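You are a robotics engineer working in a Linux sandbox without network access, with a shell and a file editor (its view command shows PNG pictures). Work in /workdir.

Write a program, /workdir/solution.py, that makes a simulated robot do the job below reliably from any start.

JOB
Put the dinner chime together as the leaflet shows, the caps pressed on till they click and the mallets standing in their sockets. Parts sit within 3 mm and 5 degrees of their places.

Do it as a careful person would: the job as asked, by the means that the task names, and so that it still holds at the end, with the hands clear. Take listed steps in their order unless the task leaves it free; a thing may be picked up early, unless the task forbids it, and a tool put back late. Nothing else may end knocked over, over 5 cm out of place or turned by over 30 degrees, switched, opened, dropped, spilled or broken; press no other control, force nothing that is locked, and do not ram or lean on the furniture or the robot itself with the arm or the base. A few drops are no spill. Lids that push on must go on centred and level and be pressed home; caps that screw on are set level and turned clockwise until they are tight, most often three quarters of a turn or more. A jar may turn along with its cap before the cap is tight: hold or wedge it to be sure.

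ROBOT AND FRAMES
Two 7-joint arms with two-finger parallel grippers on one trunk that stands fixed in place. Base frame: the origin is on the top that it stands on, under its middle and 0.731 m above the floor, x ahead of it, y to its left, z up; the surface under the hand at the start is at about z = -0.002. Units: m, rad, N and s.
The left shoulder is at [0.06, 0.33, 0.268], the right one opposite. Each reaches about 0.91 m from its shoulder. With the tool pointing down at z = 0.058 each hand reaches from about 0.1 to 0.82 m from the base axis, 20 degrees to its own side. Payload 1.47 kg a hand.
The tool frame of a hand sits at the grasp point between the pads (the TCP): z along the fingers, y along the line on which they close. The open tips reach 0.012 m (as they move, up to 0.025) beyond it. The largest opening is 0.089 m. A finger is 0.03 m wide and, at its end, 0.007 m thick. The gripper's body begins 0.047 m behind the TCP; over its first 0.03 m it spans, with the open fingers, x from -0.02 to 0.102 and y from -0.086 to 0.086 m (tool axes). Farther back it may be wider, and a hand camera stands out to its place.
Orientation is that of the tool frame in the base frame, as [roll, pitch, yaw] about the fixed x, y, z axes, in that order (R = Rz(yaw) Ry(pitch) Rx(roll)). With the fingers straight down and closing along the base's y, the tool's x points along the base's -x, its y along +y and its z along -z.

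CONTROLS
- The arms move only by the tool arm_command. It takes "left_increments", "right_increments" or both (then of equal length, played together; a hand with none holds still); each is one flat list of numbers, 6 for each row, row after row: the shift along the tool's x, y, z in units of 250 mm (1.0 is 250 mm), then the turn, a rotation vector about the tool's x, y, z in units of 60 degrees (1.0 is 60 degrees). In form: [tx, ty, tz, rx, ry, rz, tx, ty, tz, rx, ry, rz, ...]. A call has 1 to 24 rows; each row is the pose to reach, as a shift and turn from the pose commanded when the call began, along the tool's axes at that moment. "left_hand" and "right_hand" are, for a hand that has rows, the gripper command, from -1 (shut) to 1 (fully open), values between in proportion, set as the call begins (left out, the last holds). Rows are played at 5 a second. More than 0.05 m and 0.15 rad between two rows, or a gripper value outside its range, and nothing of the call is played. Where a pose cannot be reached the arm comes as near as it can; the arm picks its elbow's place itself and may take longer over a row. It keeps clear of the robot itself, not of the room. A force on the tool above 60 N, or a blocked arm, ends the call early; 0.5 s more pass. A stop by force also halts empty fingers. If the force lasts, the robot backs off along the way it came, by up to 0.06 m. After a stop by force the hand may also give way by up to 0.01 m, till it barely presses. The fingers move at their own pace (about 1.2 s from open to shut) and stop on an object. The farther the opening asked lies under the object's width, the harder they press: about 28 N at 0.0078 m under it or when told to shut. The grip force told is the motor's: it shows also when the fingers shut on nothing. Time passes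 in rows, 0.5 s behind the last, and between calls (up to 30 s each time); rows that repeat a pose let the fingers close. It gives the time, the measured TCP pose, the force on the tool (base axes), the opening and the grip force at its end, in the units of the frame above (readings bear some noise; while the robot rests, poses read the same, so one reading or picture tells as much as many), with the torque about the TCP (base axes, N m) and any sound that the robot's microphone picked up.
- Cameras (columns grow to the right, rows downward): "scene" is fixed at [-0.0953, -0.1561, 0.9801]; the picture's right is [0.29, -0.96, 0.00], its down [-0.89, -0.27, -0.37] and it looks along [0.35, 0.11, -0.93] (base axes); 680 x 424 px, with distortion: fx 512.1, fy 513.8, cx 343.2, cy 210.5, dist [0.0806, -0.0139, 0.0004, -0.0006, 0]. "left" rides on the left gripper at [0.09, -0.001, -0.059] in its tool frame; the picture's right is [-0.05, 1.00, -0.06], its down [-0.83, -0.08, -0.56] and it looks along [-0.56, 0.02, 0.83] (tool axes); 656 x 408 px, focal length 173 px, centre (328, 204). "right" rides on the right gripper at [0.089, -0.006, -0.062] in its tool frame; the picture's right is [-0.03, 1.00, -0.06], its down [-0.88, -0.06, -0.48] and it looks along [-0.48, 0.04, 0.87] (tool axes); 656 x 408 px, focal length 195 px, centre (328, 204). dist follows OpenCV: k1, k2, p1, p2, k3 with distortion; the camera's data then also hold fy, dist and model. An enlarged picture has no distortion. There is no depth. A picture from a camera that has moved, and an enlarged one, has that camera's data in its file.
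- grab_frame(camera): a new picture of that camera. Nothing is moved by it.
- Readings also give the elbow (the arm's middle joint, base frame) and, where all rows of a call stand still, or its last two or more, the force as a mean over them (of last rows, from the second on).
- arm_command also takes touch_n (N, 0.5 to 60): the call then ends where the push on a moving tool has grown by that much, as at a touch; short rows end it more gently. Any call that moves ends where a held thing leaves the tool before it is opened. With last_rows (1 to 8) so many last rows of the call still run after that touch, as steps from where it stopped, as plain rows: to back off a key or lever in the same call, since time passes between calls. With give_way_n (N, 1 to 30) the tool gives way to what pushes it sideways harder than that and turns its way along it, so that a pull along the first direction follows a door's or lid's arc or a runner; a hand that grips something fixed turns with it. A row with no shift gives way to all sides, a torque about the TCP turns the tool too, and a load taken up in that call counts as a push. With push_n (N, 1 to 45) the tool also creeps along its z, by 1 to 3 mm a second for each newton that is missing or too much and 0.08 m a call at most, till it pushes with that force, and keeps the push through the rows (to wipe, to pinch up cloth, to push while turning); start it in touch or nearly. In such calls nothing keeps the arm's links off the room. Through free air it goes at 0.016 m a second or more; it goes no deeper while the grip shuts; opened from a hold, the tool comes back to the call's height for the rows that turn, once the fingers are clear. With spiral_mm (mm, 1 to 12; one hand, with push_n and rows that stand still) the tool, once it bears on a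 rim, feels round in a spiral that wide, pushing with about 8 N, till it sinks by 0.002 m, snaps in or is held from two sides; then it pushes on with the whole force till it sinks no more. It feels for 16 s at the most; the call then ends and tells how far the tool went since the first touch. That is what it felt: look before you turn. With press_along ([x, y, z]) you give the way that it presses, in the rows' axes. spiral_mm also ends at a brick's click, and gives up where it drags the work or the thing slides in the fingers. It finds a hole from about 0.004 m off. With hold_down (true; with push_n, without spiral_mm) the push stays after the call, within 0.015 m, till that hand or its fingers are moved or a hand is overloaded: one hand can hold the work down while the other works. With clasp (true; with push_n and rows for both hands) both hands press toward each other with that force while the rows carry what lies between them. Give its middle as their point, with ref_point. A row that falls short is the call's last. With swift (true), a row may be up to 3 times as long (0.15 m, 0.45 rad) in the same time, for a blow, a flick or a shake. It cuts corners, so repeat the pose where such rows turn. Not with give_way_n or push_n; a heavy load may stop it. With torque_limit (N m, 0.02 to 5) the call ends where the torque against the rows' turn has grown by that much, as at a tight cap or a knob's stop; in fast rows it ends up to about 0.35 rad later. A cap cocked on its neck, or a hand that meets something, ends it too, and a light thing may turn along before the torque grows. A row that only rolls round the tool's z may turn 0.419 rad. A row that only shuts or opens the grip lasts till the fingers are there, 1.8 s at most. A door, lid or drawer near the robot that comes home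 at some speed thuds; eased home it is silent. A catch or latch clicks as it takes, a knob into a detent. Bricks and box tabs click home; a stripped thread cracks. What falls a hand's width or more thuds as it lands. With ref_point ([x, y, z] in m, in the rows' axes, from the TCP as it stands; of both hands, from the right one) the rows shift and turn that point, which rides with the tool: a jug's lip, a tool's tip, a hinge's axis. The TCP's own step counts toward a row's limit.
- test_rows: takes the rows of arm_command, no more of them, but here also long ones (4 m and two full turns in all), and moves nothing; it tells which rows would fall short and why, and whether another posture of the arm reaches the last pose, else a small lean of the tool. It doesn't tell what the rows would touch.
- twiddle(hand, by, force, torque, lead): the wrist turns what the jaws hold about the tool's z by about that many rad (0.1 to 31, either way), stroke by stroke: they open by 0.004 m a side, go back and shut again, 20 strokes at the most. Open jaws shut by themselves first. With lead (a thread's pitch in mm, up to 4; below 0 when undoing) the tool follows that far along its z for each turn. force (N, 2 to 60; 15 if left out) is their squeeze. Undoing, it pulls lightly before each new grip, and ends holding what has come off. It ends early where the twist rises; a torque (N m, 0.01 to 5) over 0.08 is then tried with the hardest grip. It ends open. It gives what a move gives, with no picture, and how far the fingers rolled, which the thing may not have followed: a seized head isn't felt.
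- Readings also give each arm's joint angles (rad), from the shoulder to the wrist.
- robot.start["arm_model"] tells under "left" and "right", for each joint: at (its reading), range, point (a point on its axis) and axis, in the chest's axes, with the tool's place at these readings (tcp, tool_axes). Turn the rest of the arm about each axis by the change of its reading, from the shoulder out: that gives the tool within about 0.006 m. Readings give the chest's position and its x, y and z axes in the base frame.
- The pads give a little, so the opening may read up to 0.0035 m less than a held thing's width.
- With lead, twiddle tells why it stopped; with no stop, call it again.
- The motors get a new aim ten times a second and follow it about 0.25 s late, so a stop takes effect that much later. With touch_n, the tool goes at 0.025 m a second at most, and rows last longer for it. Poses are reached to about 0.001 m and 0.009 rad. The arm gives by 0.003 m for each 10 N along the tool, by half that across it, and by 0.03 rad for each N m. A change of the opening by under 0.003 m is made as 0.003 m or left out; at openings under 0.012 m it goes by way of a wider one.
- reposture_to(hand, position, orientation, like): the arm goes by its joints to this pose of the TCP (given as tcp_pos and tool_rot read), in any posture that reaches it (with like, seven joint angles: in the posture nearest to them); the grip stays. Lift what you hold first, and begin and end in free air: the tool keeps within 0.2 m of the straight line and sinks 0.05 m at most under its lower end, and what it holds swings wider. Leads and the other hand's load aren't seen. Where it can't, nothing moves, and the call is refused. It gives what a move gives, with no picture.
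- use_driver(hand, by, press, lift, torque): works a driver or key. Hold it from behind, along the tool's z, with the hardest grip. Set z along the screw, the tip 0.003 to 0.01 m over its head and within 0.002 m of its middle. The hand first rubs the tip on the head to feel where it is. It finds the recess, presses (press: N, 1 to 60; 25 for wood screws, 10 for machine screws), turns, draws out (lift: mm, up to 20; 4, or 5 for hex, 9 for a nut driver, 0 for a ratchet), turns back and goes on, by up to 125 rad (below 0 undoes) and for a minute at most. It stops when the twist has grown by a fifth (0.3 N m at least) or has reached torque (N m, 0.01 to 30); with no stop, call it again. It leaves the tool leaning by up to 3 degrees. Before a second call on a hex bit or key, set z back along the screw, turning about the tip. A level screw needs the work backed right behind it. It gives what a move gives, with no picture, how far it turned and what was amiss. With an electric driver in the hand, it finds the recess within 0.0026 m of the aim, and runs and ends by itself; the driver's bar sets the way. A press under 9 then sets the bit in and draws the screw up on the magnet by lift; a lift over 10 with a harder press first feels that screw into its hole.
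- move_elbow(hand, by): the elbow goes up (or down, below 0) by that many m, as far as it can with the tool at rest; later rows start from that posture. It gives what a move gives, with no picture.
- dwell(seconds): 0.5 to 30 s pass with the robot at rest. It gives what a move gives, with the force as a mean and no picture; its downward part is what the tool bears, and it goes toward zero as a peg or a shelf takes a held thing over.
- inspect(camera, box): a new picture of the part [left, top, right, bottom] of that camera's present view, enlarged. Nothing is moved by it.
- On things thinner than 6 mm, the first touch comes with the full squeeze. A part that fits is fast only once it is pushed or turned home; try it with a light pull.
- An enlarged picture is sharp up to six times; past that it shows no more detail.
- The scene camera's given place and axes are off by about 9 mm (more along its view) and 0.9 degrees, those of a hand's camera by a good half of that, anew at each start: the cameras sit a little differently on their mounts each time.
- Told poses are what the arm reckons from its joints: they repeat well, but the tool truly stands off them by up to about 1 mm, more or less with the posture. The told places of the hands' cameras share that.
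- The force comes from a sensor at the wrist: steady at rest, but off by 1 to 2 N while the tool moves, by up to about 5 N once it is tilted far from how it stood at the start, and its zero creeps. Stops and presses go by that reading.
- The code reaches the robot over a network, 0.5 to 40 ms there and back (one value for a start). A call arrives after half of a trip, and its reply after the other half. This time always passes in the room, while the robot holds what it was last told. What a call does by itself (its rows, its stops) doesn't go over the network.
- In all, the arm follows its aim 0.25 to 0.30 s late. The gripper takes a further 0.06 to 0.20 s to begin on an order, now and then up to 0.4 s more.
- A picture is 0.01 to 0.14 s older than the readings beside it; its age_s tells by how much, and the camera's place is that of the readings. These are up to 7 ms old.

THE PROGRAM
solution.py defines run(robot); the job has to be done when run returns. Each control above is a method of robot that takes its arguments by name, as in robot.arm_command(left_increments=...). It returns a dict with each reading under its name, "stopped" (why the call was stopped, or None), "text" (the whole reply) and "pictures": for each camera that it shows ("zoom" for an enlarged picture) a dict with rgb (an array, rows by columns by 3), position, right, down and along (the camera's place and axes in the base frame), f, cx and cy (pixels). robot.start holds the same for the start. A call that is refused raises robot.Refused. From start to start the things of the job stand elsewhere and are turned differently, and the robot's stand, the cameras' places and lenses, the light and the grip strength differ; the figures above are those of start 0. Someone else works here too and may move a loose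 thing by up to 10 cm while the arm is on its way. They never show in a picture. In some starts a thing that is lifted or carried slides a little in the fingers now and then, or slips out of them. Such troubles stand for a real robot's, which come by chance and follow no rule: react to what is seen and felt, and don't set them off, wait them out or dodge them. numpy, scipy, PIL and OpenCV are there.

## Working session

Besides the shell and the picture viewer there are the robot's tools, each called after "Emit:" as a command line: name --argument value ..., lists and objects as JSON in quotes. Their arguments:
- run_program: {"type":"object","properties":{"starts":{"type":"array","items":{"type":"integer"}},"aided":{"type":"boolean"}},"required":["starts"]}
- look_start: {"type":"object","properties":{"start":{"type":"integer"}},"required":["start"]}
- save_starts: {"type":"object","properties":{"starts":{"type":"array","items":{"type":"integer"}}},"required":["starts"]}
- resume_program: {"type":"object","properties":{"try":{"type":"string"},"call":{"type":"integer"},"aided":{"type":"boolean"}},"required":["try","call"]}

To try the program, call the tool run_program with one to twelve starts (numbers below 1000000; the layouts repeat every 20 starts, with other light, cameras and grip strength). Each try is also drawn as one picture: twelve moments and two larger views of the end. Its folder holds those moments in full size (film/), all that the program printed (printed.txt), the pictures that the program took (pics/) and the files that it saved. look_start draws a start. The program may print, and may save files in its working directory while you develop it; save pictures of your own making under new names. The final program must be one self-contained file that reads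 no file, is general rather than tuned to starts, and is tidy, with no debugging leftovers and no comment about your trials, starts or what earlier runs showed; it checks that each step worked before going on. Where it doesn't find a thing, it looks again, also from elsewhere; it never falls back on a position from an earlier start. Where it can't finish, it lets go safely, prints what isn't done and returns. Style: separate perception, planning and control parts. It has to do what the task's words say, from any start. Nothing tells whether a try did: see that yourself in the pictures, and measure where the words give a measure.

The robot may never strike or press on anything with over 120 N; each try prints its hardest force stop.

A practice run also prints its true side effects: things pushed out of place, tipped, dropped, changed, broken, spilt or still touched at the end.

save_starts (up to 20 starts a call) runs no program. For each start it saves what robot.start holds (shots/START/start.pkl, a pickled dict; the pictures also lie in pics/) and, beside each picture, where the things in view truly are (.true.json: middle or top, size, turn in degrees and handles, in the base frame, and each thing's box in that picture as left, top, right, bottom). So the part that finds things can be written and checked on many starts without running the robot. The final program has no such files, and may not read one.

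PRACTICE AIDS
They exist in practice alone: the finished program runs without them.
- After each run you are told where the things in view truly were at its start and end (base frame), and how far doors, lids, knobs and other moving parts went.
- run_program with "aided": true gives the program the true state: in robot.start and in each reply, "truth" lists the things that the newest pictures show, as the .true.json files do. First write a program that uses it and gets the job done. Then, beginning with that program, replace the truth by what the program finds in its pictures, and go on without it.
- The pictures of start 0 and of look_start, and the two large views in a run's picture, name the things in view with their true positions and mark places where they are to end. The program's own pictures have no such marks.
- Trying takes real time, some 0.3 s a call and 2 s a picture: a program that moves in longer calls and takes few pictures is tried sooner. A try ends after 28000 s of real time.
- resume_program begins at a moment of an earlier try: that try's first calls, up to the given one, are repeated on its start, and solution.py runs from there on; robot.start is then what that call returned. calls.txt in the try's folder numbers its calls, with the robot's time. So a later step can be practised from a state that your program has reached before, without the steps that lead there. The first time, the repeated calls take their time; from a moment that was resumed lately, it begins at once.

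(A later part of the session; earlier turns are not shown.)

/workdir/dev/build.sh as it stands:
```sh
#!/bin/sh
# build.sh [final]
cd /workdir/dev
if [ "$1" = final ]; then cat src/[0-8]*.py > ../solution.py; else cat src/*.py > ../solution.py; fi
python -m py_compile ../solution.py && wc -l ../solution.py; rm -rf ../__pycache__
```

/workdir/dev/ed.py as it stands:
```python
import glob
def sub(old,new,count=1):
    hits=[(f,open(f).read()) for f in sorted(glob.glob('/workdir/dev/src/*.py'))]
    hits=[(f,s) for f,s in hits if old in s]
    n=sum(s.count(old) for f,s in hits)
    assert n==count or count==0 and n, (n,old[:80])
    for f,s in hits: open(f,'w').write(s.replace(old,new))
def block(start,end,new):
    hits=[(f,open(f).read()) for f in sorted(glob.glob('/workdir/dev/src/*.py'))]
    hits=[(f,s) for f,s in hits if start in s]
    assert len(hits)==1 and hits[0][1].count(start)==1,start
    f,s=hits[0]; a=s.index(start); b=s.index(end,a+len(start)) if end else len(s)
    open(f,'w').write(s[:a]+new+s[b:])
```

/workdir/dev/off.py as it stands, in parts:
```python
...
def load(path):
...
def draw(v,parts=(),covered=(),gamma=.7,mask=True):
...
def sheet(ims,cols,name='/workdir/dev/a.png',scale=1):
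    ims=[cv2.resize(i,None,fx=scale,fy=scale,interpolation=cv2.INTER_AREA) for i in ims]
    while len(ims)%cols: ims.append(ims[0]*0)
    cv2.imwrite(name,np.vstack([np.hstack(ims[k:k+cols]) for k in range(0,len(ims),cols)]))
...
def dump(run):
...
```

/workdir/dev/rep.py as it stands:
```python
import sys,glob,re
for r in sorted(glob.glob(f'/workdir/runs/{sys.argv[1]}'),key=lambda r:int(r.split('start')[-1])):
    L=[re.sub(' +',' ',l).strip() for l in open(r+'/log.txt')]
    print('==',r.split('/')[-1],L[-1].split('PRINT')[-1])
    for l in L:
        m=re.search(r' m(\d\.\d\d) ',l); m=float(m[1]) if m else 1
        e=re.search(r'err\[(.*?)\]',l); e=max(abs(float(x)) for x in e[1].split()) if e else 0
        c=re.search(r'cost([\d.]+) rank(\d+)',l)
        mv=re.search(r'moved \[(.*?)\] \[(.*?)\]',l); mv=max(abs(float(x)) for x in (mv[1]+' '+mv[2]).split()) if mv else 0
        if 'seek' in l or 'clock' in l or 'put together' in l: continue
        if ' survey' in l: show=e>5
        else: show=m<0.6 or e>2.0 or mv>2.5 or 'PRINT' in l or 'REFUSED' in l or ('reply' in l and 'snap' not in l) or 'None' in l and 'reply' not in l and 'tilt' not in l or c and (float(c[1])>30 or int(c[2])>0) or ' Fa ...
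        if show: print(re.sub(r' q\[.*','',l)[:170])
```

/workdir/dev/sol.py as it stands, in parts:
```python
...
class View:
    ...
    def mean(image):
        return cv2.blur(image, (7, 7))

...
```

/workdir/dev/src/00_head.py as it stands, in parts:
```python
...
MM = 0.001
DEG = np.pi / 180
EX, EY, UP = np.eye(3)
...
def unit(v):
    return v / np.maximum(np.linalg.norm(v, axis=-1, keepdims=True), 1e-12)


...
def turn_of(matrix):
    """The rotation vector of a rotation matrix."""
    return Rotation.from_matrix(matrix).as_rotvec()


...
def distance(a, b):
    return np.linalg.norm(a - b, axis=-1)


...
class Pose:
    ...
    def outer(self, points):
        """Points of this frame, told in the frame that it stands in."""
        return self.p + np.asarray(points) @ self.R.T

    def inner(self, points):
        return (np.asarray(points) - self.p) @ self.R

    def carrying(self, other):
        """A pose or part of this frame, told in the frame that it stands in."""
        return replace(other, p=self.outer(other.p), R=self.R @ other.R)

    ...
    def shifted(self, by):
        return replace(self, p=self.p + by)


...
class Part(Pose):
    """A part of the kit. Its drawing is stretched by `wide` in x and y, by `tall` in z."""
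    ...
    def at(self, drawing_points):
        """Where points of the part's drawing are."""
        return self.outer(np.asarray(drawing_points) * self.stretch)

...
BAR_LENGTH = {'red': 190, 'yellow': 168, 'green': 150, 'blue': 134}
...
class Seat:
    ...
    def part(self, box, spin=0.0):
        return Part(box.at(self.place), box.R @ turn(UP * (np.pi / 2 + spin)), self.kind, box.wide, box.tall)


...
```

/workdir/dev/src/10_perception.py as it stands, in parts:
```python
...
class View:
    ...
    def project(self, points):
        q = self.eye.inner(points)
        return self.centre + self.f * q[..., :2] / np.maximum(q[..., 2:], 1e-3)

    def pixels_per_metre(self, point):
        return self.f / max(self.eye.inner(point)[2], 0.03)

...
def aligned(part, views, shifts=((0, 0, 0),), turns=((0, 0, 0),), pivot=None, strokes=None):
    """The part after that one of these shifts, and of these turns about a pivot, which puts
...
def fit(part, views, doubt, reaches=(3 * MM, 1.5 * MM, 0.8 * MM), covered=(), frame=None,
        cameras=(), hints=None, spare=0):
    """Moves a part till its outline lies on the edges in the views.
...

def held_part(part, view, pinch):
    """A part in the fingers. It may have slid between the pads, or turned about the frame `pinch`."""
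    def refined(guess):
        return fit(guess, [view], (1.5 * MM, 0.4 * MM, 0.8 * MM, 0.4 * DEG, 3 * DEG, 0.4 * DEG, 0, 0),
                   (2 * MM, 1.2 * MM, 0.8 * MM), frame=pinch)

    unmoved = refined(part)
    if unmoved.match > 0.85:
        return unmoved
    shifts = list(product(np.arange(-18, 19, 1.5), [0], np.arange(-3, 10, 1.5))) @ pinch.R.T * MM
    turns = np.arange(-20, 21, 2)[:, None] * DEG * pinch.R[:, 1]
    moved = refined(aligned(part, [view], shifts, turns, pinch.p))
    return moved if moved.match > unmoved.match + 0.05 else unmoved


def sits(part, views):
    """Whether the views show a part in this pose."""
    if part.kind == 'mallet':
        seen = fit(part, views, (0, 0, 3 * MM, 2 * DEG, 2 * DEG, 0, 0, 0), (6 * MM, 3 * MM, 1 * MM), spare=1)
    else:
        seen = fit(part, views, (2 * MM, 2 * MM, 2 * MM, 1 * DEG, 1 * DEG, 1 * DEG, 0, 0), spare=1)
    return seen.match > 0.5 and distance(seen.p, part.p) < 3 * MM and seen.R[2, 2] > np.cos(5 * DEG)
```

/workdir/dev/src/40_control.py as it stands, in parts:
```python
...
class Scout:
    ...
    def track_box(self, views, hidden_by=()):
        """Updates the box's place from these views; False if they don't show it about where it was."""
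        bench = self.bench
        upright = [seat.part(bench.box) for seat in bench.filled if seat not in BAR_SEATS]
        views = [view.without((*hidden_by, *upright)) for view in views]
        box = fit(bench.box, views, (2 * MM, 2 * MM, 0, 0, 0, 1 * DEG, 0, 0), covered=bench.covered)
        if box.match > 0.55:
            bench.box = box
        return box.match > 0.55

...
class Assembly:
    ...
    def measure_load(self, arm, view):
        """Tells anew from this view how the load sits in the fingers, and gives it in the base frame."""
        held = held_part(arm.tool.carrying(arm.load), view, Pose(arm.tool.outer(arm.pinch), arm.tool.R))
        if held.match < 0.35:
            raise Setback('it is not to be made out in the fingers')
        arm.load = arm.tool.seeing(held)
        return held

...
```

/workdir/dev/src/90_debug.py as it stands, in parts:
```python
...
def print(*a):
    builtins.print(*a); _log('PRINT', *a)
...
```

```bash
cd /workdir/runs && grep -n "slipped" -B12 -A14 017_start2/log.txt | sed 's/  */ /g' | cut -c1-220; echo; grep -n "SET DOWN" -B6 017_start2/log.txt | grep -v elbow | sed 's/  */ /g' | cut -c1-150 | tail -24
```

```text
114- 376.1 c263 v83 feel False of-11.8 z110.1 w13.3 F[ 0.1 -0.1 0. ]
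115- 376.1 c264 v84 held cap m0.93 at[378.2 134.7 81.1] err[ 0.2 -0.3 -0.9] tilt0.5/1 moved [ 0.9 -0.1 0.6] [ 0.1 -0.6 0. ] w13.3/15.0
116- 376.1 c265 v85 track False box m0.97 at[338.8 44.1 35.1] err[ 0.8 0.1 -0.3] tilt0.0/0 dyaw0.1
117- 376.1 c266 v85 choose right cost2.0 rank0 [274.4 -41.5 233.3] h-80 tilt14 roll0 top233 q[ 0.4 0.5 0.6 1.8 -0.4 0.9 -0.6]
118- 380.2 c267 v85 elbow right [ 93. -300. 562.1]
119- 383.5 c272 v88 track True box m0.98 at[338.7 43.9 35.1] err[ 0.7 -0.1 -0.3] tilt0.0/0 dyaw0.2
120- 383.5 c273 v88 choose right cost2.2 rank0 [378.2 132.7 117.5] h-74 tilt2 roll1 top233 q[ 0.2 -0.6 0.6 2.5 0.6 1.1 -1.3]
121- 388.9 c275 v88 feel False of-11.0 z110.4 w12.9 F[-0.1 0.1 0.1]
122- 388.9 c276 v89 held cap m0.93 at[379.2 133.4 81.1] err[ 0.2 -0.6 -0.9] tilt0.6/1 moved [ 0.2 -0.1 0.2] [0.3 0.4 0. ] w12.9/15.0
123- 388.9 c277 v90 track False box m0.98 at[338.7 43.9 35.1] err[ 0.7 -0.1 -0.3] tilt0.0/0 dyaw0.2
124- 388.9 c278 v90 choose right cost2.2 rank0 [274.3 -41.7 233.3] h-80 tilt14 roll0 top233 q[ 0.3 0.5 0.8 1.8 -0.4 0.9 -0.6]
125- 391.3 c279 v90 reply stopped in row 9 (right hand): the held thing left the tool; the commanded pose is now the measured one {'heard': 'thud, thud'}
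126: 391.3 c279 v90 PRINT While fitting the cap of the red bar: it has slipped out of the fingers.
127- 398.2 c282 v90 elbow right [ -83.9 -262.8 520. ]
128- 398.2 c283 v90 choose left cost1.9 rank0 [488.9 174.3 235.1] h100 tilt14 roll0 top308 q[ 0.1 -0.8 -0.2 2.4 -0.2 1.5 -2. ]
129- 402.5 c284 v90 elbow left [-99. 353. 519.]
130- 406.2 c289 v93 ROUND [404.3 74.5 233.2] ['cap m1.00 at[197.2 -87.8 0.4] err[-0.8 0.2 0.4] tilt0.0/0', 'cap m1.00 at[ 313.4 -168.4 5.5] err[-0.6 0.6 -0.5] tilt0.0/0', 'cap m0.95 at[ 328.2 -105.6 -0.2] err[-0.8 0.4 -0
131- 412.7 c291 v93 elbow left [-97. 321. 521.]
132- 412.7 c292 v93 choose right cost1.8 rank0 [ 270.8 -143.5 126.2] h0 tilt14 roll0 top308 q[-0.4 -0.7 0.1 2.4 0.1 1.4 -2.3]
133- 419.2 c294 v93 elbow right [ 70. -294. 563.]
134- 422.5 c299 v96 examine cap m1.00 at[197.8 -87.6 -0.4] err[-0.2 0.4 -0.4] tilt0.0/0
135- 422.5 c299 v96 tight 0.0
136- 422.5 c300 v96 choose right cost3.7 rank0 [197.8 -87.6 20.7] h30 tilt0 roll0 top126 q[ 0.1 -0.4 0.5 2.7 0.4 1.1 -2.8]
137- 432.1 c303 v96 feel False of-60.8 z61.2 w28.7 F[-0.3 0.1 0.2]
138- 432.1 c304 v97 hover True cap m0.97 at[198.1 -87.8 -0.4] err[ 0.1 0.2 -0.4] tilt0.0/0
139- 434.7 c305 v97 feel False of-40.0 z20.5 w28.7 F[-0.2 -0.1 0.3]
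140- 438.1 c307 v97 picked True

--
383- 934.4 c710 v242 choose right cost3.7 rank0 [378.4 136.2 109.4] h-89 tilt-1 roll0 top233 q[-1.8 0.6 2.7 2.5 -0.1 0.9 -0.8]
384- 940.1 c712 v242 feel False of-19.2 z102.6 w14.7 F[ 0.5 -0.2 0.4]
385- 940.1 c712 v242 PRINT While fitting the cap of the red bar: it does not line up with its seat.
386- 940.1 c713 v242 choose right cost3.1 rank0 [ 312.6 -164.1 26.4] h-75 tilt-1 roll0 top102 q[-1.7 -0.5 2.6 1.8 0.3 0.9 -0.8]
387- 947.3 c715 v242 feel False of-50.9 z51.4 w14.7 F[ 0. -0.2 0.4]
388- 949.1 c716 v242 feel True of-40.0 z29.0 w14.7 F[ 0.3 -0.2 0.3]
389: 951.9 c718 v242 SET DOWN
--
433-1037.2 c793 v271 choose right cost3.7 rank0 [378.8 135.6 108.2] h-89 tilt-0 roll0 top233 q[-1.8 0.6 2.7 2.5 -0.1 0.9 -0.8]
434-1043.0 c795 v271 feel False of-20.3 z101.3 w14.7 F[ 0.1 -0.4 0.5]
435-1043.0 c795 v271 PRINT While fitting the cap of the red bar: it does not line up with its seat.
436-1043.0 c796 v271 choose right cost4.2 rank0 [ 312.7 -162.7 25.1] h-75 tilt-0 roll0 top101 q[-1.7 -0.5 2.7 1.8 0.3 0.9 -0.8]
437-1050.2 c798 v271 feel False of-51.1 z50.3 w14.7 F[ 0.3 -0.4 0.4]
438-1052.2 c799 v271 feel True of-40.0 z23.9 w14.7 F[ 0.2 -0.4 0.3]
439:1055.2 c801 v271 SET DOWN
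--
483-1140.9 c876 v300 choose right cost3.7 rank0 [377.4 139.8 108.3] h-89 tilt-2 roll1 top233 q[-1.8 0.6 2.7 2.5 -0.1 0.9 -0.8]
484-1146.7 c878 v300 feel False of-20.3 z101.8 w13.3 F[ 0.4 -0.3 0.5]
485-1146.7 c878 v300 PRINT While fitting the cap of the red bar: it does not line up with its seat.
486-1146.7 c879 v300 choose right cost7.3 rank0 [ 310.9 -158.5 25. ] h-75 tilt-2 roll1 top101 q[-1.7 -0.5 2.7 1.8 0.2 0.9 -0.8]
487-1154.0 c881 v300 feel False of-51.3 z50.0 w13.3 F[ 0.3 -0.3 0.5]
488-1156.0 c882 v300 feel True of-40.0 z23.9 w13.3 F[-0.2 -0.3 1.2]
489:1158.9 c884 v300 SET DOWN
```

```bash
cd /workdir/dev && cat off.py && python - <<'EOF'
import pickle,numpy as np
d=pickle.load(open('/workdir/runs/017_start1/dump.pkl','rb'))
last=None
for k,e in enumerate(d['views']):
    for t in e['truth'] or []:
        if t['name']=='mallet tray':
            c=np.array(t['centre'])
            if last is None or np.abs(c-last).max()>0.0009: print(k,e['call'],c)
            last=c
EOF
```

```text
import pickle, glob, time, sys, warnings
src=''.join(open(f).read() for f in sorted(glob.glob('/workdir/dev/src/[0-8]*.py')))
open('/workdir/dev/sol.py','w').write(src)
sys.path.insert(0,'/workdir/dev')
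from sol import *
def load(path):
    d=pickle.load(open(path,'rb')); cams={}; views=[]
    for side,(Rm,tm,f) in d['mount'].items():
        pic=dict(right=Rm[:,0],down=Rm[:,1],along=Rm[:,2],position=tm,f=f,rgb=np.zeros((408,656,3)))
        cams[side]=Camera(pic,Pose(np.zeros(3),np.eye(3)))
    for e in d['log']:
        if 'read' not in e: continue
        s=e['side']; r=e['read'][s]
        tool=Pose(np.array(r[s+'_tcp_pos']),Rotation.from_euler('xyz',r[s+'_tool_rot']).as_matrix())
        v=View(e['pic'],cams[s],tool,r[s+'_width']); v.tag=e['tag']; v.side=s; views.append(v)
    return d,cams,views
def draw(v,parts=(),covered=(),gamma=.7,mask=True):
    im=(255*np.clip(v.rgb/v.camera.white/255,0,1)**gamma).astype(np.uint8)[:,:,::-1].copy()
    if mask: im[cv2.morphologyEx(v.open,cv2.MORPH_GRADIENT,np.ones((2,2)))>0]=(255,0,255)
    for p in parts:
        if p is None: continue
        for st in outline(p,v,covered):
            for q in v.project(p.at(st[0])).round().astype(int):
                if 0<=q[0]<im.shape[1] and 0<=q[1]<im.shape[0]: im[q[1],q[0]]=(0,255,0)
    return im
def sheet(ims,cols,name='/workdir/dev/a.png',scale=1):
    ims=[cv2.resize(i,None,fx=scale,fy=scale,interpolation=cv2.INTER_AREA) for i in ims]
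    while len(ims)%cols: ims.append(ims[0]*0)
    cv2.imwrite(name,np.vstack([np.hstack(ims[k:k+cols]) for k in range(0,len(ims),cols)]))
def yaw(p): return np.degrees(np.arctan2(p.R[1,0],p.R[0,0]))
np.set_printoptions(suppress=True,linewidth=200,precision=3)
ALL={s.name:s for s in BAR_SEATS+CAP_SEATS+MALLET_SEATS}
def dump(run):
    d=pickle.load(open(glob.glob(f'/workdir/runs/{run}/dump.pkl')[0],'rb')); cams={}; views=[]
    for side,c in d['cams'].items():
        p,R=c['mount']; cam=cams[side]=Camera(dict(right=R[:,0],down=R[:,1],along=R[:,2],position=p,f=c['f'],rgb=np.zeros((408,656,3))),Pose(np.zeros(3),np.eye(3)))
        cam.error,cam.white=c['error'],c['white']
    class L(dict):
        def __missing__(s,k):
            e=d['views'][k]; p,R=e['told']
            v=View(dict(right=R[:,0],down=R[:,1],along=R[:,2],position=p,f=e['f'],cx=e['centre'][0]+.5,cy=e['centre'][1]+.5,rgb=cv2.imdecode(e['rgb'],1)),cams[e['side']],Pose(*e['tool']),e['width'])
            v.side,v.truth,v.pinch,v.k=e['side'],e['truth'],e['pinch'],k
            v.load=e['load'] and Part(**e['load']); v.box=e['box'] and Part(**e['box']); v.filled=[ALL[n] for n in e['filled']]; v.covered=[x.kind for x in v.filled if x in BAR_SEATS]
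            s[k]=v; return v
    return d,cams,L()
0 3 [ 0.396 -0.277  0.008]
91 289 [ 0.397 -0.276  0.008]
120 372 [ 0.401 -0.275  0.008]
149 455 [ 0.403 -0.274  0.008]
178 538 [ 0.404 -0.274  0.008]
207 621 [ 0.405 -0.274  0.008]
236 704 [ 0.407 -0.273  0.008]
265 787 [ 0.408 -0.273  0.008]
```

```bash
cd /workdir/runs && python -c "
import pickle
s=pickle.load(open('/workdir/shots/0/start.pkl','rb')); print(s['arm_model']['right']['range'])"; awk '{split($2,a,"c"); if (a[2]>=355 && a[2]<=392) print}' 017_start1/log.txt | grep -v elbow | sed 's/  */ /g' | cut -c1-150; cd ../dev; python rep.py '017*' | grep -v "track False\|line up\|survey.*cap" | cut -c1-150
```

```text
[[-3.05433, 3.05433], [-2.02458, 2.05949], [-3.05433, 3.05433], [-0.05236, 3.15905], [-3.05433, 3.05433], [-1.65806, 3.10669], [-3.05433, 3.05433]]
 466.1 c360 v119 track True box m0.99 at[258.2 34.3 45.5] err[ 0.2 0.3 -0.9] tilt0.0/0 dyaw0.4
 466.1 c361 v119 choose right cost1.7 rank0 [349. -3.8 119.1] h-12 tilt-1 roll-1 top241 q[ 0.3 -0.3 0.4 2.3 0.3 1.3 -2.3]
 471.2 c363 v119 feel False of-14.4 z113.0 w13.9 F[ 0.5 0. -0.5]
 471.2 c363 v119 PRINT While fitting the cap of the red bar: it does not line up with its seat.
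 471.2 c364 v119 choose right cost2.0 rank0 [ 454.7 -231.7 30.2] h-90 tilt-1 roll-1 top113 q[ 0.3 0.1 0.5 2.3 -0.1 0.8 -2. ]
 478.9 c366 v119 feel False of-57.9 z54.9 w13.9 F[ 0.5 -0.2 -0.2]
 480.9 c367 v119 feel True of-40.0 z29.6 w13.9 F[0.8 0.3 0.7]
 483.6 c369 v119 SET DOWN
 483.6 c370 v119 choose right cost1.2 rank0 [ 380.2 -305.5 134. ] h-100 tilt14 roll0 top134 q[ 0. 0.1 0.2 2.5 -0.1 0.6 -1.3]
 490.2 c376 v122 examine cap m0.94 at[ 459.2 -232.4 12.3] err[0.2 0.6 0.3] tilt0.2/0
 490.2 c376 v122 tight 0.0
 490.2 c377 v122 choose right cost3.0 rank0 [ 459.2 -232.4 32.9] h-75 tilt0 roll0 top134 q[-0.1 -0.4 0. 2.7 0.4 0.8 -1.7]
 499.1 c380 v122 feel False of-54.3 z72.6 w29.0 F[ 0.3 0. -0.2]
 499.1 c381 v123 hover True cap m0.93 at[ 459.1 -232.7 12.3] err[0.1 0.3 0.3] tilt0.2/0
 501.7 c382 v123 feel False of-40.0 z32.5 w29.0 F[ 0.6 0.2 -0.3]
 505.0 c384 v123 picked True
 505.0 c385 v123 choose right cost1.4 rank0 [353.1 -5.6 121.6] h-57 tilt0 roll0 top115 q[ 0. 0.1 0.2 2.5 -0.1 0.6 -1.6]
 509.1 c387 v124 held cap m0.95 at[352.9 -5.9 95.1] err[-0.1 0.1 0.1] tilt0.3/0 moved [-0.4 -0.4 -0.1] [-0.2 -0.5 0. ] w14.5/15.8
 509.1 c388 v125 track False box m0.99 at[258.2 34.3 45.5] err[ 0.2 0.3 -0.9] tilt0.0/0 dyaw0.4
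 509.1 c389 v125 choose right cost1.8 rank0 [273. -75.7 241.4] h-40 tilt14 roll0 top241 q[ 0.3 0.1 0.5 2.3 -0. 0.8 -1.3]
== 017_start1  clock 1082 calls 870 views 294 cpu 50
51.4 c39 v12 reply None {'left hand out of reach, approached as far as the arm can': 'row 1'}
446.5 c340 v110 held cap m0.81 at[355.9 -8.2 95.5] err[ 2.9 -2.2 -3.5] tilt2.2/1 moved [-3.6 -0.1 -0.3] [-0.2 2.1 0. ] w13.9/15.8
459.1 c352 v115 held cap m0.92 at[351.4 -5.9 97.8] err[ 2.4 -0.9 -2.2] tilt0.4/1 moved [ 1.2 0. -2.7] [-0.3 -0.4 0. ] w13.9/15.8
744.4 c589 v197 held cap m0.91 at[353.2 -5.1 95.9] err[ 1.2 -0.1 -1.1] tilt4.7/1 moved [-0.7 -0.1 -1. ] [ 0. -4.7 0. ] w14.5/15.8
1076.2 c867 v293 PRINT Stopping: fitting the cap of the red bar has failed 8 times.
1081.8 c870 v293 PRINT Not done: the cap of the red bar is not in its place; the cap of the yellow bar is not in its place; the cap of the green bar i
== 017_start2  clock 1166 calls 888 views 301 cpu 61
309.0 c209 v64 reply None {'left hand out of reach, approached as far as the arm can': 'row 1'}
350.4 c240 v74 held cap m0.87 at[379.5 131.4 72.6] err[ 1.5 -2.6 -2.4] tilt0.4/1 moved [-2.1 0.1 8. ] [ 0.1 -0.5 -0. ] w13.6/15.0
363.1 c252 v79 held cap m0.87 at[378.1 134.4 81.8] err[ 1.1 -1.6 -2.2] tilt0.5/0 moved [ 0.7 -0. -0.4] [ 0.3 -0.3 -0. ] w13.6/15.0
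391.3 c279 v90 reply stopped in row 9 (right hand): the held thing left the tool; the commanded pose is now the measured one {'heard': 'thud, thud'}
391.3 c279 v90 PRINT While fitting the cap of the red bar: it has slipped out of the fingers.
573.2 c417 v137 held cap m0.85 at[380.4 130.5 79.6] err[ 1.4 -2.5 -2.4] tilt2.6/0 moved [-3.2 0.1 2. ] [ 0.1 2.6 -0. ] w14.7/15.0
641.0 c470 v155 hover False cap m0.00 at[196.2 -86.9 -0.3] err[ 22.2 -94.9 -0.3] tilt0.0/0
641.0 c470 v155 PRINT While fitting the cap of the red bar: it is no longer where it was seen.
666.4 c487 v160 held cap m0.94 at[378.4 130.3 80.8] err[ 0.4 -2.7 -2.2] tilt1.7/0 moved [-3.2 0.1 1.3] [ 0.2 1.5 -0. ] w13.3/15.0
783.4 c582 v194 held cap m0.94 at[378.3 132.8 80.9] err[ 0.3 -0.2 -0.1] tilt2.6/2 moved [-0.8 -0.2 0.6] [ 0.1 -2.7 -0. ] w13.3/15.0
809.9 c606 v204 held cap m0.87 at[378.2 130.2 78.8] err[ 1.2 -2.8 -2.2] tilt1.0/0 moved [-3.1 -0.2 2.8] [0.2 1.1 0. ] w13.3/15.0
823.1 c618 v209 held cap m0.94 at[378.7 133.9 83. ] err[ 0.7 -2.1 -2. ] tilt0.3/1 moved [ 0.6 0.2 -1.4] [ 0.2 -0.5 -0. ] w13.3/15.0
913.6 c689 v233 held cap m0.92 at[378.7 129.9 80.7] err[ 0.7 -3.1 -2.3] tilt2.0/1 moved [-3.5 0.3 1.1] [-0.1 1.9 -0. ] w14.7/15.0
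977.4 c736 v247 held cap m0.94 at[379. 130.5 79.3] err[ 1. -2.5 -1.7] tilt1.8/0 moved [-2.8 -0.1 2.4] [0.2 1.9 0. ] w14.7/15.0
1080.8 c819 v276 held cap m0.80 at[378. 129. 78.] err[ 1. -5. -4.] tilt2.1/0 moved [-4.6 0.1 3.3] [ 0.4 1.8 -0.1] w13.3/15.1
1094.0 c831 v281 held cap m0.93 at[378.9 134.6 83.2] err[ 0.9 -3.4 -1.8] tilt0.5/2 moved [ 1.7 0.3 -1.5] [ 0.2 -0.5 -0. ] w13.3/15.1
1120.0 c855 v291 held cap m0.91 at[378.9 130.6 80.7] err[ 0.9 -4.4 -3.3] tilt1.7/1 moved [-2.7 0. 0.2] [ 0.4 1.8 -0. ] w13.3/15.1
1133.3 c867 v296 held cap m0.91 at[378.2 134.4 84.1] err[ 1.2 -3.6 -2.9] tilt0.4/2 moved [ 0.4 0. -2.8] [ 0.2 -0.5 0. ] w13.3/15.1
1158.9 c884 v300 PRINT Stopping: fitting the cap of the red bar has failed 8 times.
1166.0 c888 v300 reply None {'right hand out of reach, approached as far as the arm can': 'row 1'}
1166.0 c888 v300 PRINT Not done: the cap of the red bar is not in its place; the cap of the yellow bar is not in its place; the cap of the green bar i
== 017_start4  clock 1127 calls 871 views 294 cpu 51
51.3 c39 v12 reply None {'left hand out of reach, approached as far as the arm can': 'row 1'}
108.9 c81 v28 reply None {'right hand out of reach, approached as far as the arm can': 'row 1'}
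1120.7 c868 v293 PRINT Stopping: fitting the cap of the red bar has failed 8 times.
1126.6 c871 v293 PRINT Not done: the cap of the red bar is not in its place; the cap of the yellow bar is not in its place; the cap of the green bar i
== 017_start5  clock 1081 calls 897 views 303 cpu 56
56.0 c39 v12 reply None {'left hand out of reach, approached as far as the arm can': 'row 1'}
113.2 c81 v28 reply None {'right hand out of reach, approached as far as the arm can': 'row 1'}
260.1 c187 v58 reply stopped in row 4 (left hand): the held thing left the tool; the commanded pose is now the measured one {}
260.1 c187 v58 PRINT While fitting the blue bar: it has slipped out of the fingers.
325.5 c240 v73 choose right cost9.1 rank3 [ 186.7 -247.5 20.4] h180 tilt-15 roll0 top111
1074.5 c894 v302 PRINT Stopping: fitting the cap of the red bar has failed 8 times.
1081.0 c897 v302 PRINT Not done: the cap of the red bar is not in its place; the cap of the yellow bar is not in its place; the cap of the green bar i
```

```bash
cd /workdir/dev && grep -n "out of reach" -B2 -A2 ../runs/017_start4/log.txt | sed 's/  */ /g' | cut -c1-150 | head -12; sed -n '38,40p' ../runs/017_start4/calls.txt | cut -c1-250; cat > t20.py <<'EOF'
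from off import *
d,cams,V=dump('017_start2')
ims=[]
for k in (74,137,160,194,276,291):
    v=V[k]; held=v.tool.carrying(v.load); pinch=Pose(v.tool.outer(v.pinch),v.tool.R)
    r=held_part(held,v,pinch)
    t=min((t for t in v.truth if t['name']=='bar cap'),key=lambda t:distance(held.p,t['centre']))
    print(k,'prior err',(held.p-t['centre'])@v.tool.R*1000,'fit err',(r.p-t['centre'])@v.tool.R*1000,r.match,v.pixels_per_metre(held.p)/1000, held.wide, held.tall,t['size'])
    im=draw(v,[r],gamma=.5); u,w=v.project(r.p).astype(int)
    im=cv2.copyMakeBorder(im,150,150,150,150,0)[w:w+300,u:u+300]
    ims.append(cv2.resize(im,None,fx=1.3,fy=1.3))
sheet(ims,3)
EOF
python t20.py
```

```text
1- 10.1 c8 v2 seek box m0.98 at[269.3 6.1 40. ] err[-5.7 5.1 0.5] tilt0.0/0 dyaw0.5
2: 51.3 c39 v12 reply None {'left hand out of reach, approached as far as the arm can': 'row 1'}
3- 51.3 c39 v12 elbow left [-100.1 331. 519. ]
4- 84.2 c66 v22 cal box m0.93 at[275.2 1.7 38.1] err[ 0.2 0.7 -1.4] tilt0.0/0 dyaw0.2 wide0.9144 [array([-5.3, 3.5, -5. , -2.5, 0.4, 4.9]), array([ 4.
--
9- 100.3 c78 v28 survey right cap m0.89 at[ 404.6 -206.6 12.5] err[-0.4 0.4 0.5] tilt0.0/0
10- 100.3 c78 v28 survey right cap m0.87 at[ 244.9 -226.5 12.7] err[-0.1 0.5 0.7] tilt0.0/0
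11: 108.9 c81 v28 reply None {'right hand out of reach, approached as far as the arm can': 'row 1'}
12- 108.9 c81 v28 elbow right [-103. -376. 513.]
13- 121.7 c94 v34 survey left red m1.00 at[319.9 243.4 20.6] err[-0.1 0.3 0.1] tilt0.4/0 dyaw-0.2
38 49.3 s arm_command
39 51.3 s move_elbow
40 51.3 s test_rows
74 prior err [-0.882 -0.442 -5.696] fit err [-3.028 -0.295  2.317] 0.8688524590163934 9.333539138577223 0.9399295866711544 0.9879555991406921 [0.015, 0.015, 0.015]
137 prior err [0.369 0.283 0.425] fit err [-2.868  0.421  2.414] 0.8548387096774194 9.392966366703632 0.9390913220275595 0.9848063449745635 [0.015, 0.015, 0.015]
160 prior err [0.444 0.313 0.951] fit err [-2.721  0.367  2.207] 0.9433962264150944 9.437192563892758 0.9398510562491232 0.9871394142809261 [0.015, 0.015, 0.015]
194 prior err [ 0.598  0.557 -0.443] fit err [-0.157  0.31   0.126] 0.94 9.456032175308497 0.9399305312683821 0.9877702797767395 [0.015, 0.015, 0.015]
276 prior err [-0.345  0.811  0.68 ] fit err [-4.994  0.914  4.005] 0.7962962962962963 9.30281919031388 0.9406564220413332 0.989539437146469 [0.015, 0.015, 0.015]
291 prior err [-1.734  0.733  3.106] fit err [-4.42   0.746  3.322] 0.9056603773584906 9.10611808010022 0.9406564220415643 0.9895394371541475 [0.015, 0.015, 0.015]
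```

View /workdir/dev/a.png

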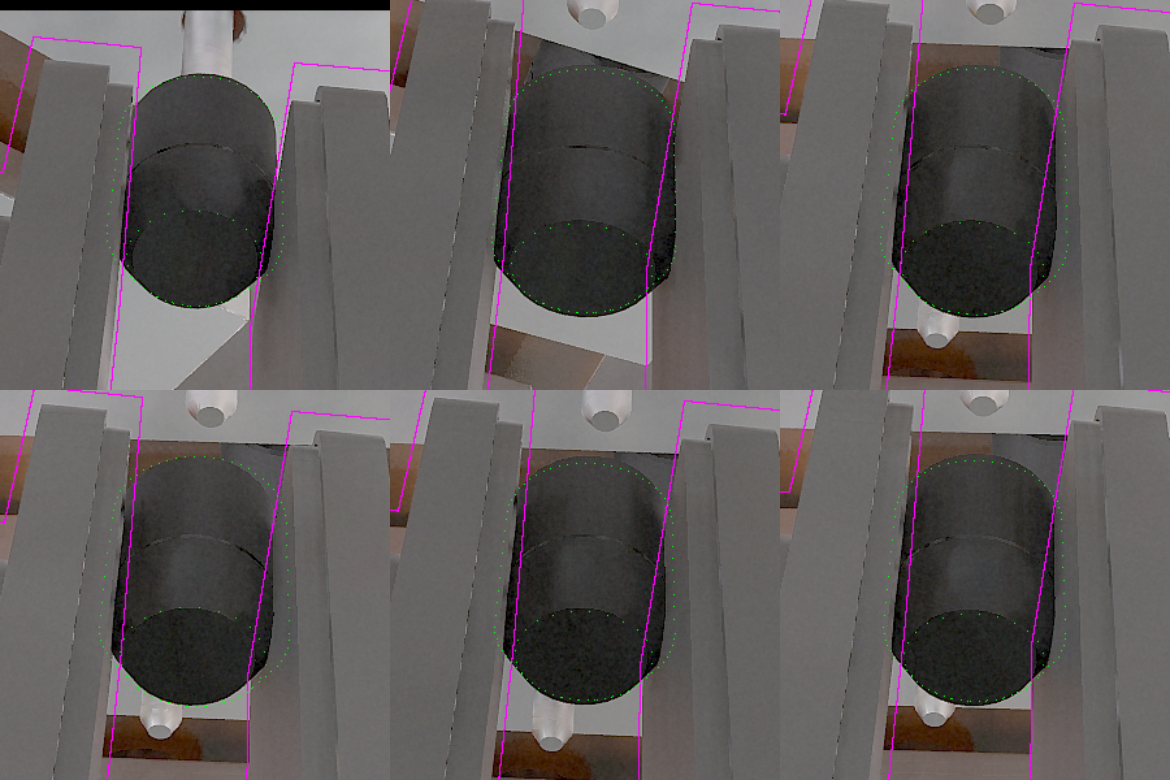

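```bash
cd /workdir/dev; cat > t21.py <<'EOF'
from off import *
for path in sorted(glob.glob('/workdir/runs/0*_start*/dump.pkl')):
    if int(path.split('/')[3][:3])<int(sys.argv[1]): continue
    d=pickle.load(open(path,'rb')); last=None
    for k,e in enumerate(d['views']):
        if not e['load'] or not e['truth']: last=None; continue
        p=Part(**e['load']); tool=Pose(*e['tool'])
        name={'cap':'bar cap','mallet':'chime mallet'}.get(p.kind,p.kind+' spot tone bar')
        c=p.at((0,0,{'cap':0,'mallet':80}.get(p.kind,-4)))
        T=[t for t in e['truth'] if t['name']==name and distance(tool.inner(t['centre']),c)<0.05]
        if not T: continue
        t=min(T,key=lambda t:distance(tool.inner(t['centre']),c)); now=tool.inner(t['centre'])
        ref=c if last is None else last
        if distance(now,ref)>0.0018: print(path.split('/')[3],k,p.kind,'slide',((now-ref)*1000).round(1),'gravity',(-tool.R[2]).round(2),'tilt',t.get('tilt'))
        last=now
EOF
python t21.py 9
```

```text
009_start0 63 cap slide [-0.3 -0.7  2.2] gravity [0. 0. 1.] tilt 0
009_start0 78 cap slide [ 0.1 -0.5  1.9] gravity [0.26 0.   0.97] tilt 0
010_start1 53 green slide [0.8 0.5 2.1] gravity [-0.  0.  1.] tilt 0
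017_start1 83 cap slide [ 0.4  0.  -1.8] gravity [-0.24  0.    0.97] tilt 14
017_start1 107 cap slide [-0.1  0.7 -2.1] gravity [-0.24  0.    0.97] tilt 14
017_start1 113 cap slide [ 0.7 -0.7 -2.5] gravity [-0.24 -0.    0.97] tilt 14
017_start1 158 cap slide [-0.1  0.5 -2.4] gravity [-0.01 -0.    1.  ] tilt 1
017_start1 197 cap slide [ 0.4  0.2 -1.9] gravity [-0.    0.01  1.  ] tilt 1
017_start1 204 cap slide [-0.8  0.9 -1.6] gravity [-0.24 -0.    0.97] tilt 14
017_start2 71 cap slide [-0.2  0.2  3.1] gravity [-0.24 -0.    0.97] tilt 13
017_start2 72 cap slide [0.1 0.3 3.4] gravity [-0.24 -0.    0.97] tilt 12
017_start2 98 cap slide [0.1 0.2 3.2] gravity [-0.  0.  1.] tilt 0
017_start2 231 cap slide [-0.3  0.2 -2.1] gravity [-0.24  0.    0.97] tilt 14
017_start2 288 cap slide [ 0.8  0.3 -1.7] gravity [-0.25 -0.    0.97] tilt 14
017_start2 296 cap slide [-1.  -0.3 -1.7] gravity [ 0.04 -0.02  1.  ] tilt 2
017_start5 51 green slide [-0.1 -0.1  2.1] gravity [-0. -0.  1.] tilt 0
```

```bash
cd /workdir/dev && cat > e21.py <<'EOF'
from ed import *
block('''def held_part(part, view, pinch):''','''def sits(part''','''def held_part(part, view, pinch):
    """A part in the fingers. It may have slid down between the pads, or turned about the point `pinch`."""
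    across = view.tool.R[:, 1]
    level = unit(np.cross(UP, across))
    frame = Pose(pinch, np.column_stack([level, across, np.cross(level, across)]))
    # A cap gives in the grip, so its size in the picture says nothing about its distance.
    soft = part.kind == 'cap'
    doubt = np.r_[np.multiply((0.4, 0.4, 1.2) if soft else (1.2, 0.4, 1.2), MM),
                  np.multiply((0.4, 0.8 if soft else 3, 0.4), DEG), 0.05 * soft, 0.05 * soft]

    def refined(guess):
        seen = fit(guess, [view], doubt, (2 * MM, 1.2 * MM, 0.8 * MM), frame=frame)
        return replace(seen, wide=part.wide, tall=part.tall)

    unmoved = refined(part)
    if unmoved.match > 0.85:
        return unmoved
    shifts = list(product([0] if soft else np.arange(-18, 19, 1.5), [0], np.arange(-3, 13))) @ frame.R.T * MM
    moved = refined(aligned(part, [view], shifts, np.arange(-20, 21, 2)[:, None] * DEG * across, pinch))
    return moved if moved.match > unmoved.match + 0.05 else unmoved


''')
sub("view, Pose(arm.tool.outer(arm.pinch), arm.tool.R))","view, arm.tool.outer(arm.pinch))")
sub("(2 * MM, 2 * MM, 0, 0, 0, 1 * DEG, 0, 0), covered=bench.covered)","(2 * MM, 2 * MM, 0, 0, 0, 1 * DEG, 0, 0), covered=bench.covered,\n                  spare=len(views) // 2)")
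EOF
python e21.py; cat > t22.py <<'EOF'
from off import *
rng=np.random.default_rng(0)
E={}
for path in sorted(glob.glob('/workdir/runs/0*_start*/dump.pkl')):
    run=path.split('/')[3]
    if int(run[:3])<int(sys.argv[1]): continue
    d,cams,V=dump(run); n=0
    for k,e in enumerate(d['views']):
        if not e['load'] or not e['truth'] or d['views'][k-1]['load']: continue
        v=V[k]; p=v.tool.carrying(v.load)
        name={'cap':'bar cap','mallet':'chime mallet'}.get(p.kind,p.kind+' spot tone bar')
        mid=lambda p:p.at((0,0,{'cap':0,'mallet':80}.get(p.kind,-4)))
        t=min([t for t in e['truth'] if t['name']==name],key=lambda t:distance(t['centre'],mid(p)))
        for slide in (0,3,7):
            r=held_part(p.shifted(UP*slide*MM),v,v.tool.outer(v.pinch))
            a=v.tool.R[:,1]; F=np.column_stack([unit(np.cross(UP,a)),a,-UP])
            err=(mid(r)-t['centre'])@F*1000
            E.setdefault((p.kind if p.kind not in BAR_LENGTH else 'bar',slide),[]).append(np.r_[err,np.degrees(np.linalg.norm(turn_of(r.R@p.R.T))),r.match])
            if abs(err[:2]).max()>1.4 or abs(err[2])>2.2: print(run,k,p.kind,slide,err.round(1),round(r.match,2))
for k in sorted(E): a=np.array(E[k]); print(k,len(a),'mean',a.mean(0).round(2),'sd',a.std(0).round(2),'minmatch',a[:,4].min().round(2))
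EOF
python t22.py 9; cat > t23.py <<'EOF'
from off import *
d,cams,V=dump('017_start1')
ims=[]
for k in (120,123):
    v=V[k]; im=draw(v,[]); 
    for q in v.project(d['wood']).round().astype(int):
        if k==0 and 0<=q[0]<656 and 0<=q[1]<408: im[q[1],q[0]]=(255,0,0)
    ims.append(im)
sheet(ims,2,scale=.8)
for k in range(88,125):
    print(k,[t['centre'] for t in d['views'][k]['truth'] if t['name']=='mallet tray'],end=' ') if any(t['name']=='mallet tray' for t in d['views'][k]['truth']) else 0
EOF
python t23.py
```

```text
009_start0 51 green 0 [ 1.5  0.4 -1.2] 0.99
009_start0 51 green 3 [ 1.5  0.3 -1.3] 0.99
009_start0 51 green 7 [ 1.4  0.3 -1.2] 0.99
009_start0 56 blue 0 [ 1.6 -0.3 -0.8] 0.93
009_start0 56 blue 3 [ 1.7 -0.3 -1. ] 0.94
009_start0 56 blue 7 [ 1.6 -0.3 -0.8] 0.93
009_start0 68 cap 7 [ 1.4  0.6 -2.5] 0.98
009_start0 78 cap 3 [ 0.3  1.1 -5.2] 0.39
009_start0 93 mallet 3 [-1.4  0.4 -1. ] 0.65
010_start3 97 mallet 0 [ 7.3  0.1 -1.3] 0.85
010_start3 97 mallet 3 [ 7.3  0.1 -1.3] 0.87
010_start3 97 mallet 7 [ 7.4  0.1 -1.1] 0.86
010_start3 102 mallet 7 [-4.1  0.5  0.1] 0.68
010_start4 172 cap 7 [-1.5 -0.1  0.2] 0.9
010_start4 200 mallet 3 [-3.4 -0.1  0.3] 0.78
010_start4 200 mallet 7 [-3.5 -0.1  0.4] 0.77
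017_start2 69 cap 7 [-2.9  0.1  2.5] 0.82
017_start2 189 cap 7 [-2.   0.8  1.8] 0.86
017_start2 247 cap 7 [-1.9  0.9  1.8] 0.66
017_start5 104 cap 7 [-1.8  0.   1.6] 0.91
017_start5 162 cap 7 [-1.4  0.1  1.6] 0.93
('bar', 0) 35 mean [ 0.46  0.14 -0.23  0.23  0.98] sd [0.52 0.42 0.51 0.11 0.02] minmatch 0.91
('bar', 3) 35 mean [ 0.48  0.14 -0.31  0.23  0.98] sd [0.54 0.42 0.54 0.11 0.03] minmatch 0.89
('bar', 7) 35 mean [ 0.42  0.14 -0.18  0.23  0.98] sd [0.57 0.42 0.55 0.11 0.02] minmatch 0.92
('cap', 0) 44 mean [ 0.13  0.16 -0.27  1.01  0.94] sd [0.37 0.38 0.52 0.77 0.06] minmatch 0.73
('cap', 3) 44 mean [ 0.06  0.17 -0.27  2.85  0.91] sd [0.52 0.39 0.95 2.66 0.1 ] minmatch 0.39
('cap', 7) 44 mean [-0.43  0.16  0.31  3.77  0.91] sd [0.81 0.39 0.9  4.34 0.07] minmatch 0.66
('mallet', 0) 7 mean [ 0.58  0.32 -0.52  1.08  0.73] sd [2.79 0.3  0.44 2.03 0.06] minmatch 0.66
('mallet', 3) 7 mean [-0.04  0.32 -0.79  1.49  0.74] sd [3.14 0.27 0.49 2.09 0.07] minmatch 0.65
('mallet', 7) 7 mean [ 0.1   0.39 -0.52  2.4   0.74] sd [3.53 0.31 0.55 1.78 0.06] minmatch 0.65
88 [[0.396, -0.277, 0.008]] 89 [[0.396, -0.277, 0.008]] 90 [[0.396, -0.277, 0.008]] 91 [[0.397, -0.276, 0.008]] 92 [[0.397, -0.276, 0.008]] 93 [[0.397, -0.276, 0.008]] 94 [[0.397, -0.276, 0.008]] 95 [[0.397, -0.276, 0.008]] 96 [[0.397, -0.276, 0.008]] 97 [[0.397, -0.276, 0.008]] 98 [[0.397, -0.276, 0.008]] 99 [[0.397, -0.276, 0.008]] 100 [[0.397, -0.276, 0.008]] 101 [[0.397, -0.276, 0.008]] 102 [[0.397, -0.276, 0.008]] 103 [[0.397, -0.276, 0.008]] 104 [[0.397, -0.276, 0.008]] 105 [[0.397, -0.276, 0.008]] 106 [[0.397, -0.276, 0.008]] 107 [[0.397, -0.276, 0.008]] 108 [[0.397, -0.276, 0.008]] 109 [[0.397, -0.276, 0.008]] 110 [[0.397, -0.276, 0.008]] 111 [[0.397, -0.276, 0.008]] 112 [[0.397, -0.276, 0.008]] 113 [[0.397,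 -0.276, 0.008]] 114 [[0.397, -0.276, 0.008]] 115 [[0.397, -0.276, 0.008]] 116 [[0.397, -0.276, 0.008]] 117 [[0.397, -0.276, 0.008]] 118 [[0.397, -0.276, 0.008]] 119 [[0.397, -0.276, 0.008]] 120 [[0.401, -0.275, 0.008]] 121 [[0.401, -0.275, 0.008]] 122 [[0.401, -0.275, 0.008]] 123 [[0.401, -0.275, 0.008]] 124 [[0.401, -0.275, 0.008]] 
```

View /workdir/dev/a.png

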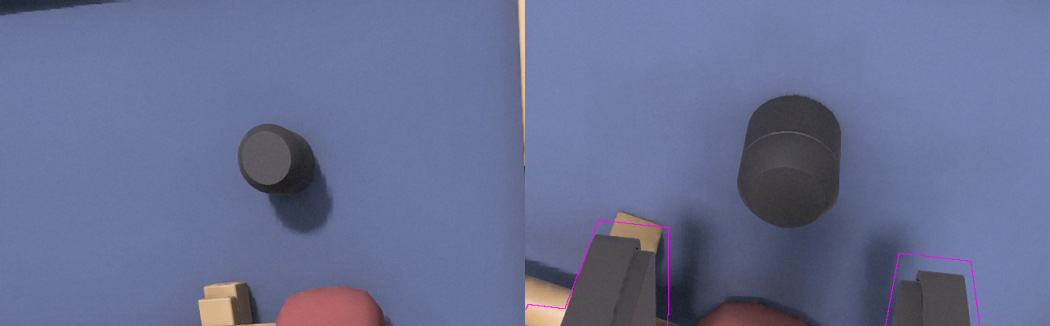

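```bash
cd /workdir/dev && cat > t24.py <<'EOF'
from off import *
ims=[]
for run,k in (('010_start3',97),('010_start4',200)):
    d,cams,V=dump(run); v=V[k]; p=v.tool.carrying(v.load)
    r=held_part(p.shifted(UP*3*MM),v,v.tool.outer(v.pinch))
    ims+=[draw(v,[p]),draw(v,[r])]
sheet(ims,2)
EOF
python t24.py
```

```text
(no output)
```

View /workdir/dev/a.png

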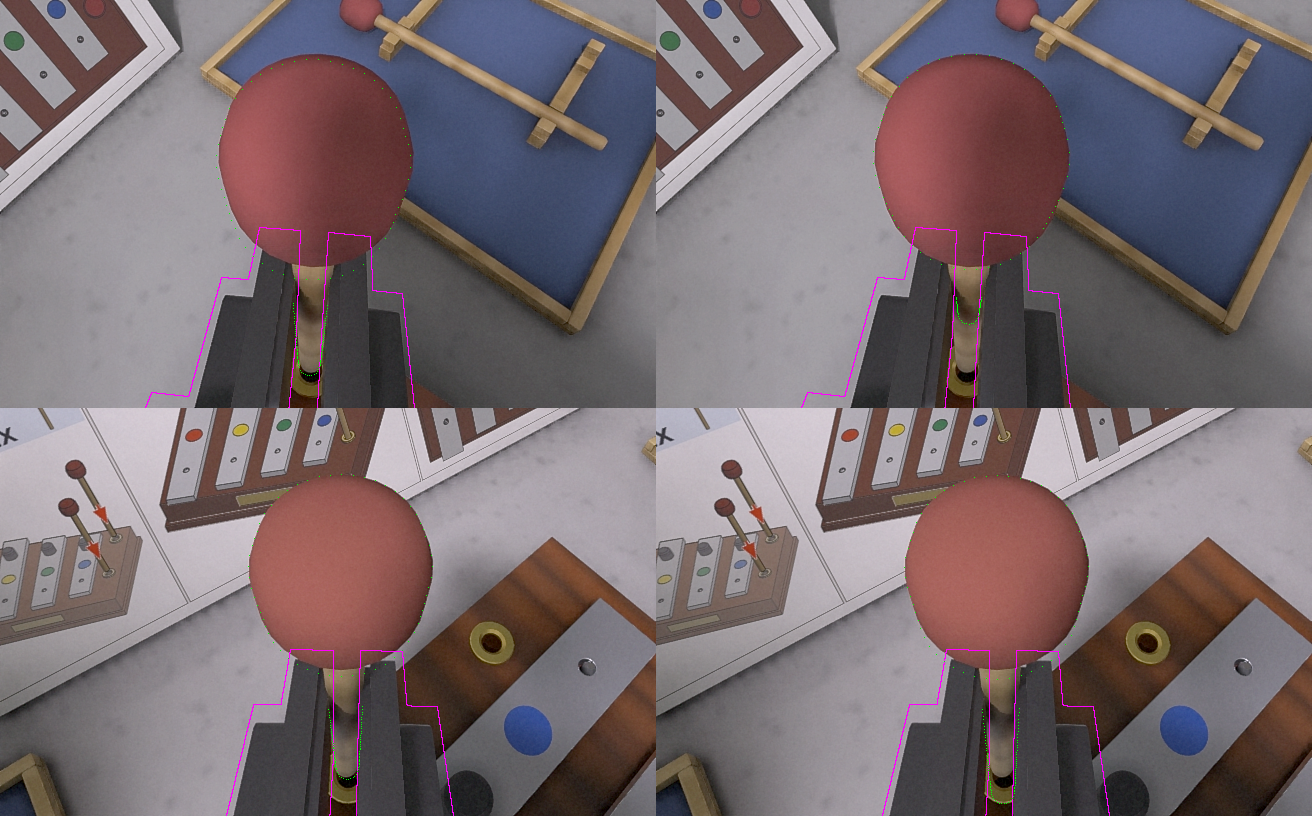

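```bash
cd /workdir/dev && cat > e22.py <<'EOF'
from ed import *
block('''    shifts = list(product([0] if soft''','''    return moved if moved.match''','''    slide, swivel = {'cap': (0, 0), 'mallet': (6, 0)}.get(part.kind, (18, 20))
    shifts = list(product(np.arange(-slide, slide + 1, 1.5), [0], np.arange(-3, 13))) @ frame.R.T * MM
    moved = refined(aligned(part, [view], shifts, np.arange(-swivel, swivel + 1, 2)[:, None] * DEG * across, pinch))
''')
sub("(0.4, 0.8 if soft else 3, 0.4)","(0.4, 0.4 if soft else 2, 0.4)")
EOF
python e22.py; python t22.py 9; ./build.sh
```

```text
009_start0 51 green 0 [ 1.5  0.4 -1.2] 0.99
009_start0 51 green 3 [ 1.5  0.3 -1.3] 0.99
009_start0 51 green 7 [ 1.4  0.3 -1.2] 0.99
009_start0 56 blue 0 [ 1.6 -0.3 -0.8] 0.93
009_start0 56 blue 3 [ 1.7 -0.3 -1. ] 0.94
009_start0 56 blue 7 [ 1.6 -0.3 -0.8] 0.93
009_start0 93 mallet 3 [-1.4  0.4 -1. ] 0.67
('bar', 0) 35 mean [ 0.46  0.14 -0.23  0.23  0.98] sd [0.52 0.42 0.51 0.11 0.02] minmatch 0.92
('bar', 3) 35 mean [ 0.48  0.14 -0.31  0.23  0.98] sd [0.54 0.42 0.54 0.11 0.03] minmatch 0.89
('bar', 7) 35 mean [ 0.42  0.14 -0.18  0.23  0.98] sd [0.57 0.42 0.55 0.11 0.02] minmatch 0.92
('cap', 0) 44 mean [ 0.12  0.16 -0.25  0.3   0.93] sd [0.38 0.39 0.53 0.18 0.06] minmatch 0.73
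('cap', 3) 44 mean [ 0.14  0.16 -0.28  0.29  0.93] sd [0.4  0.38 0.55 0.18 0.07] minmatch 0.73
('cap', 7) 44 mean [ 0.12  0.16 -0.24  0.3   0.93] sd [0.38 0.38 0.54 0.17 0.06] minmatch 0.73
('mallet', 0) 7 mean [-0.49  0.33 -0.43  0.23  0.71] sd [0.48 0.29 0.32 0.09 0.03] minmatch 0.66
('mallet', 3) 7 mean [-0.66  0.32 -0.84  0.26  0.71] sd [0.5  0.28 0.28 0.08 0.03] minmatch 0.67
('mallet', 7) 7 mean [-0.23  0.35 -0.49  0.42  0.72] sd [0.55 0.29 0.53 0.22 0.02] minmatch 0.68
2034 ../solution.py
```

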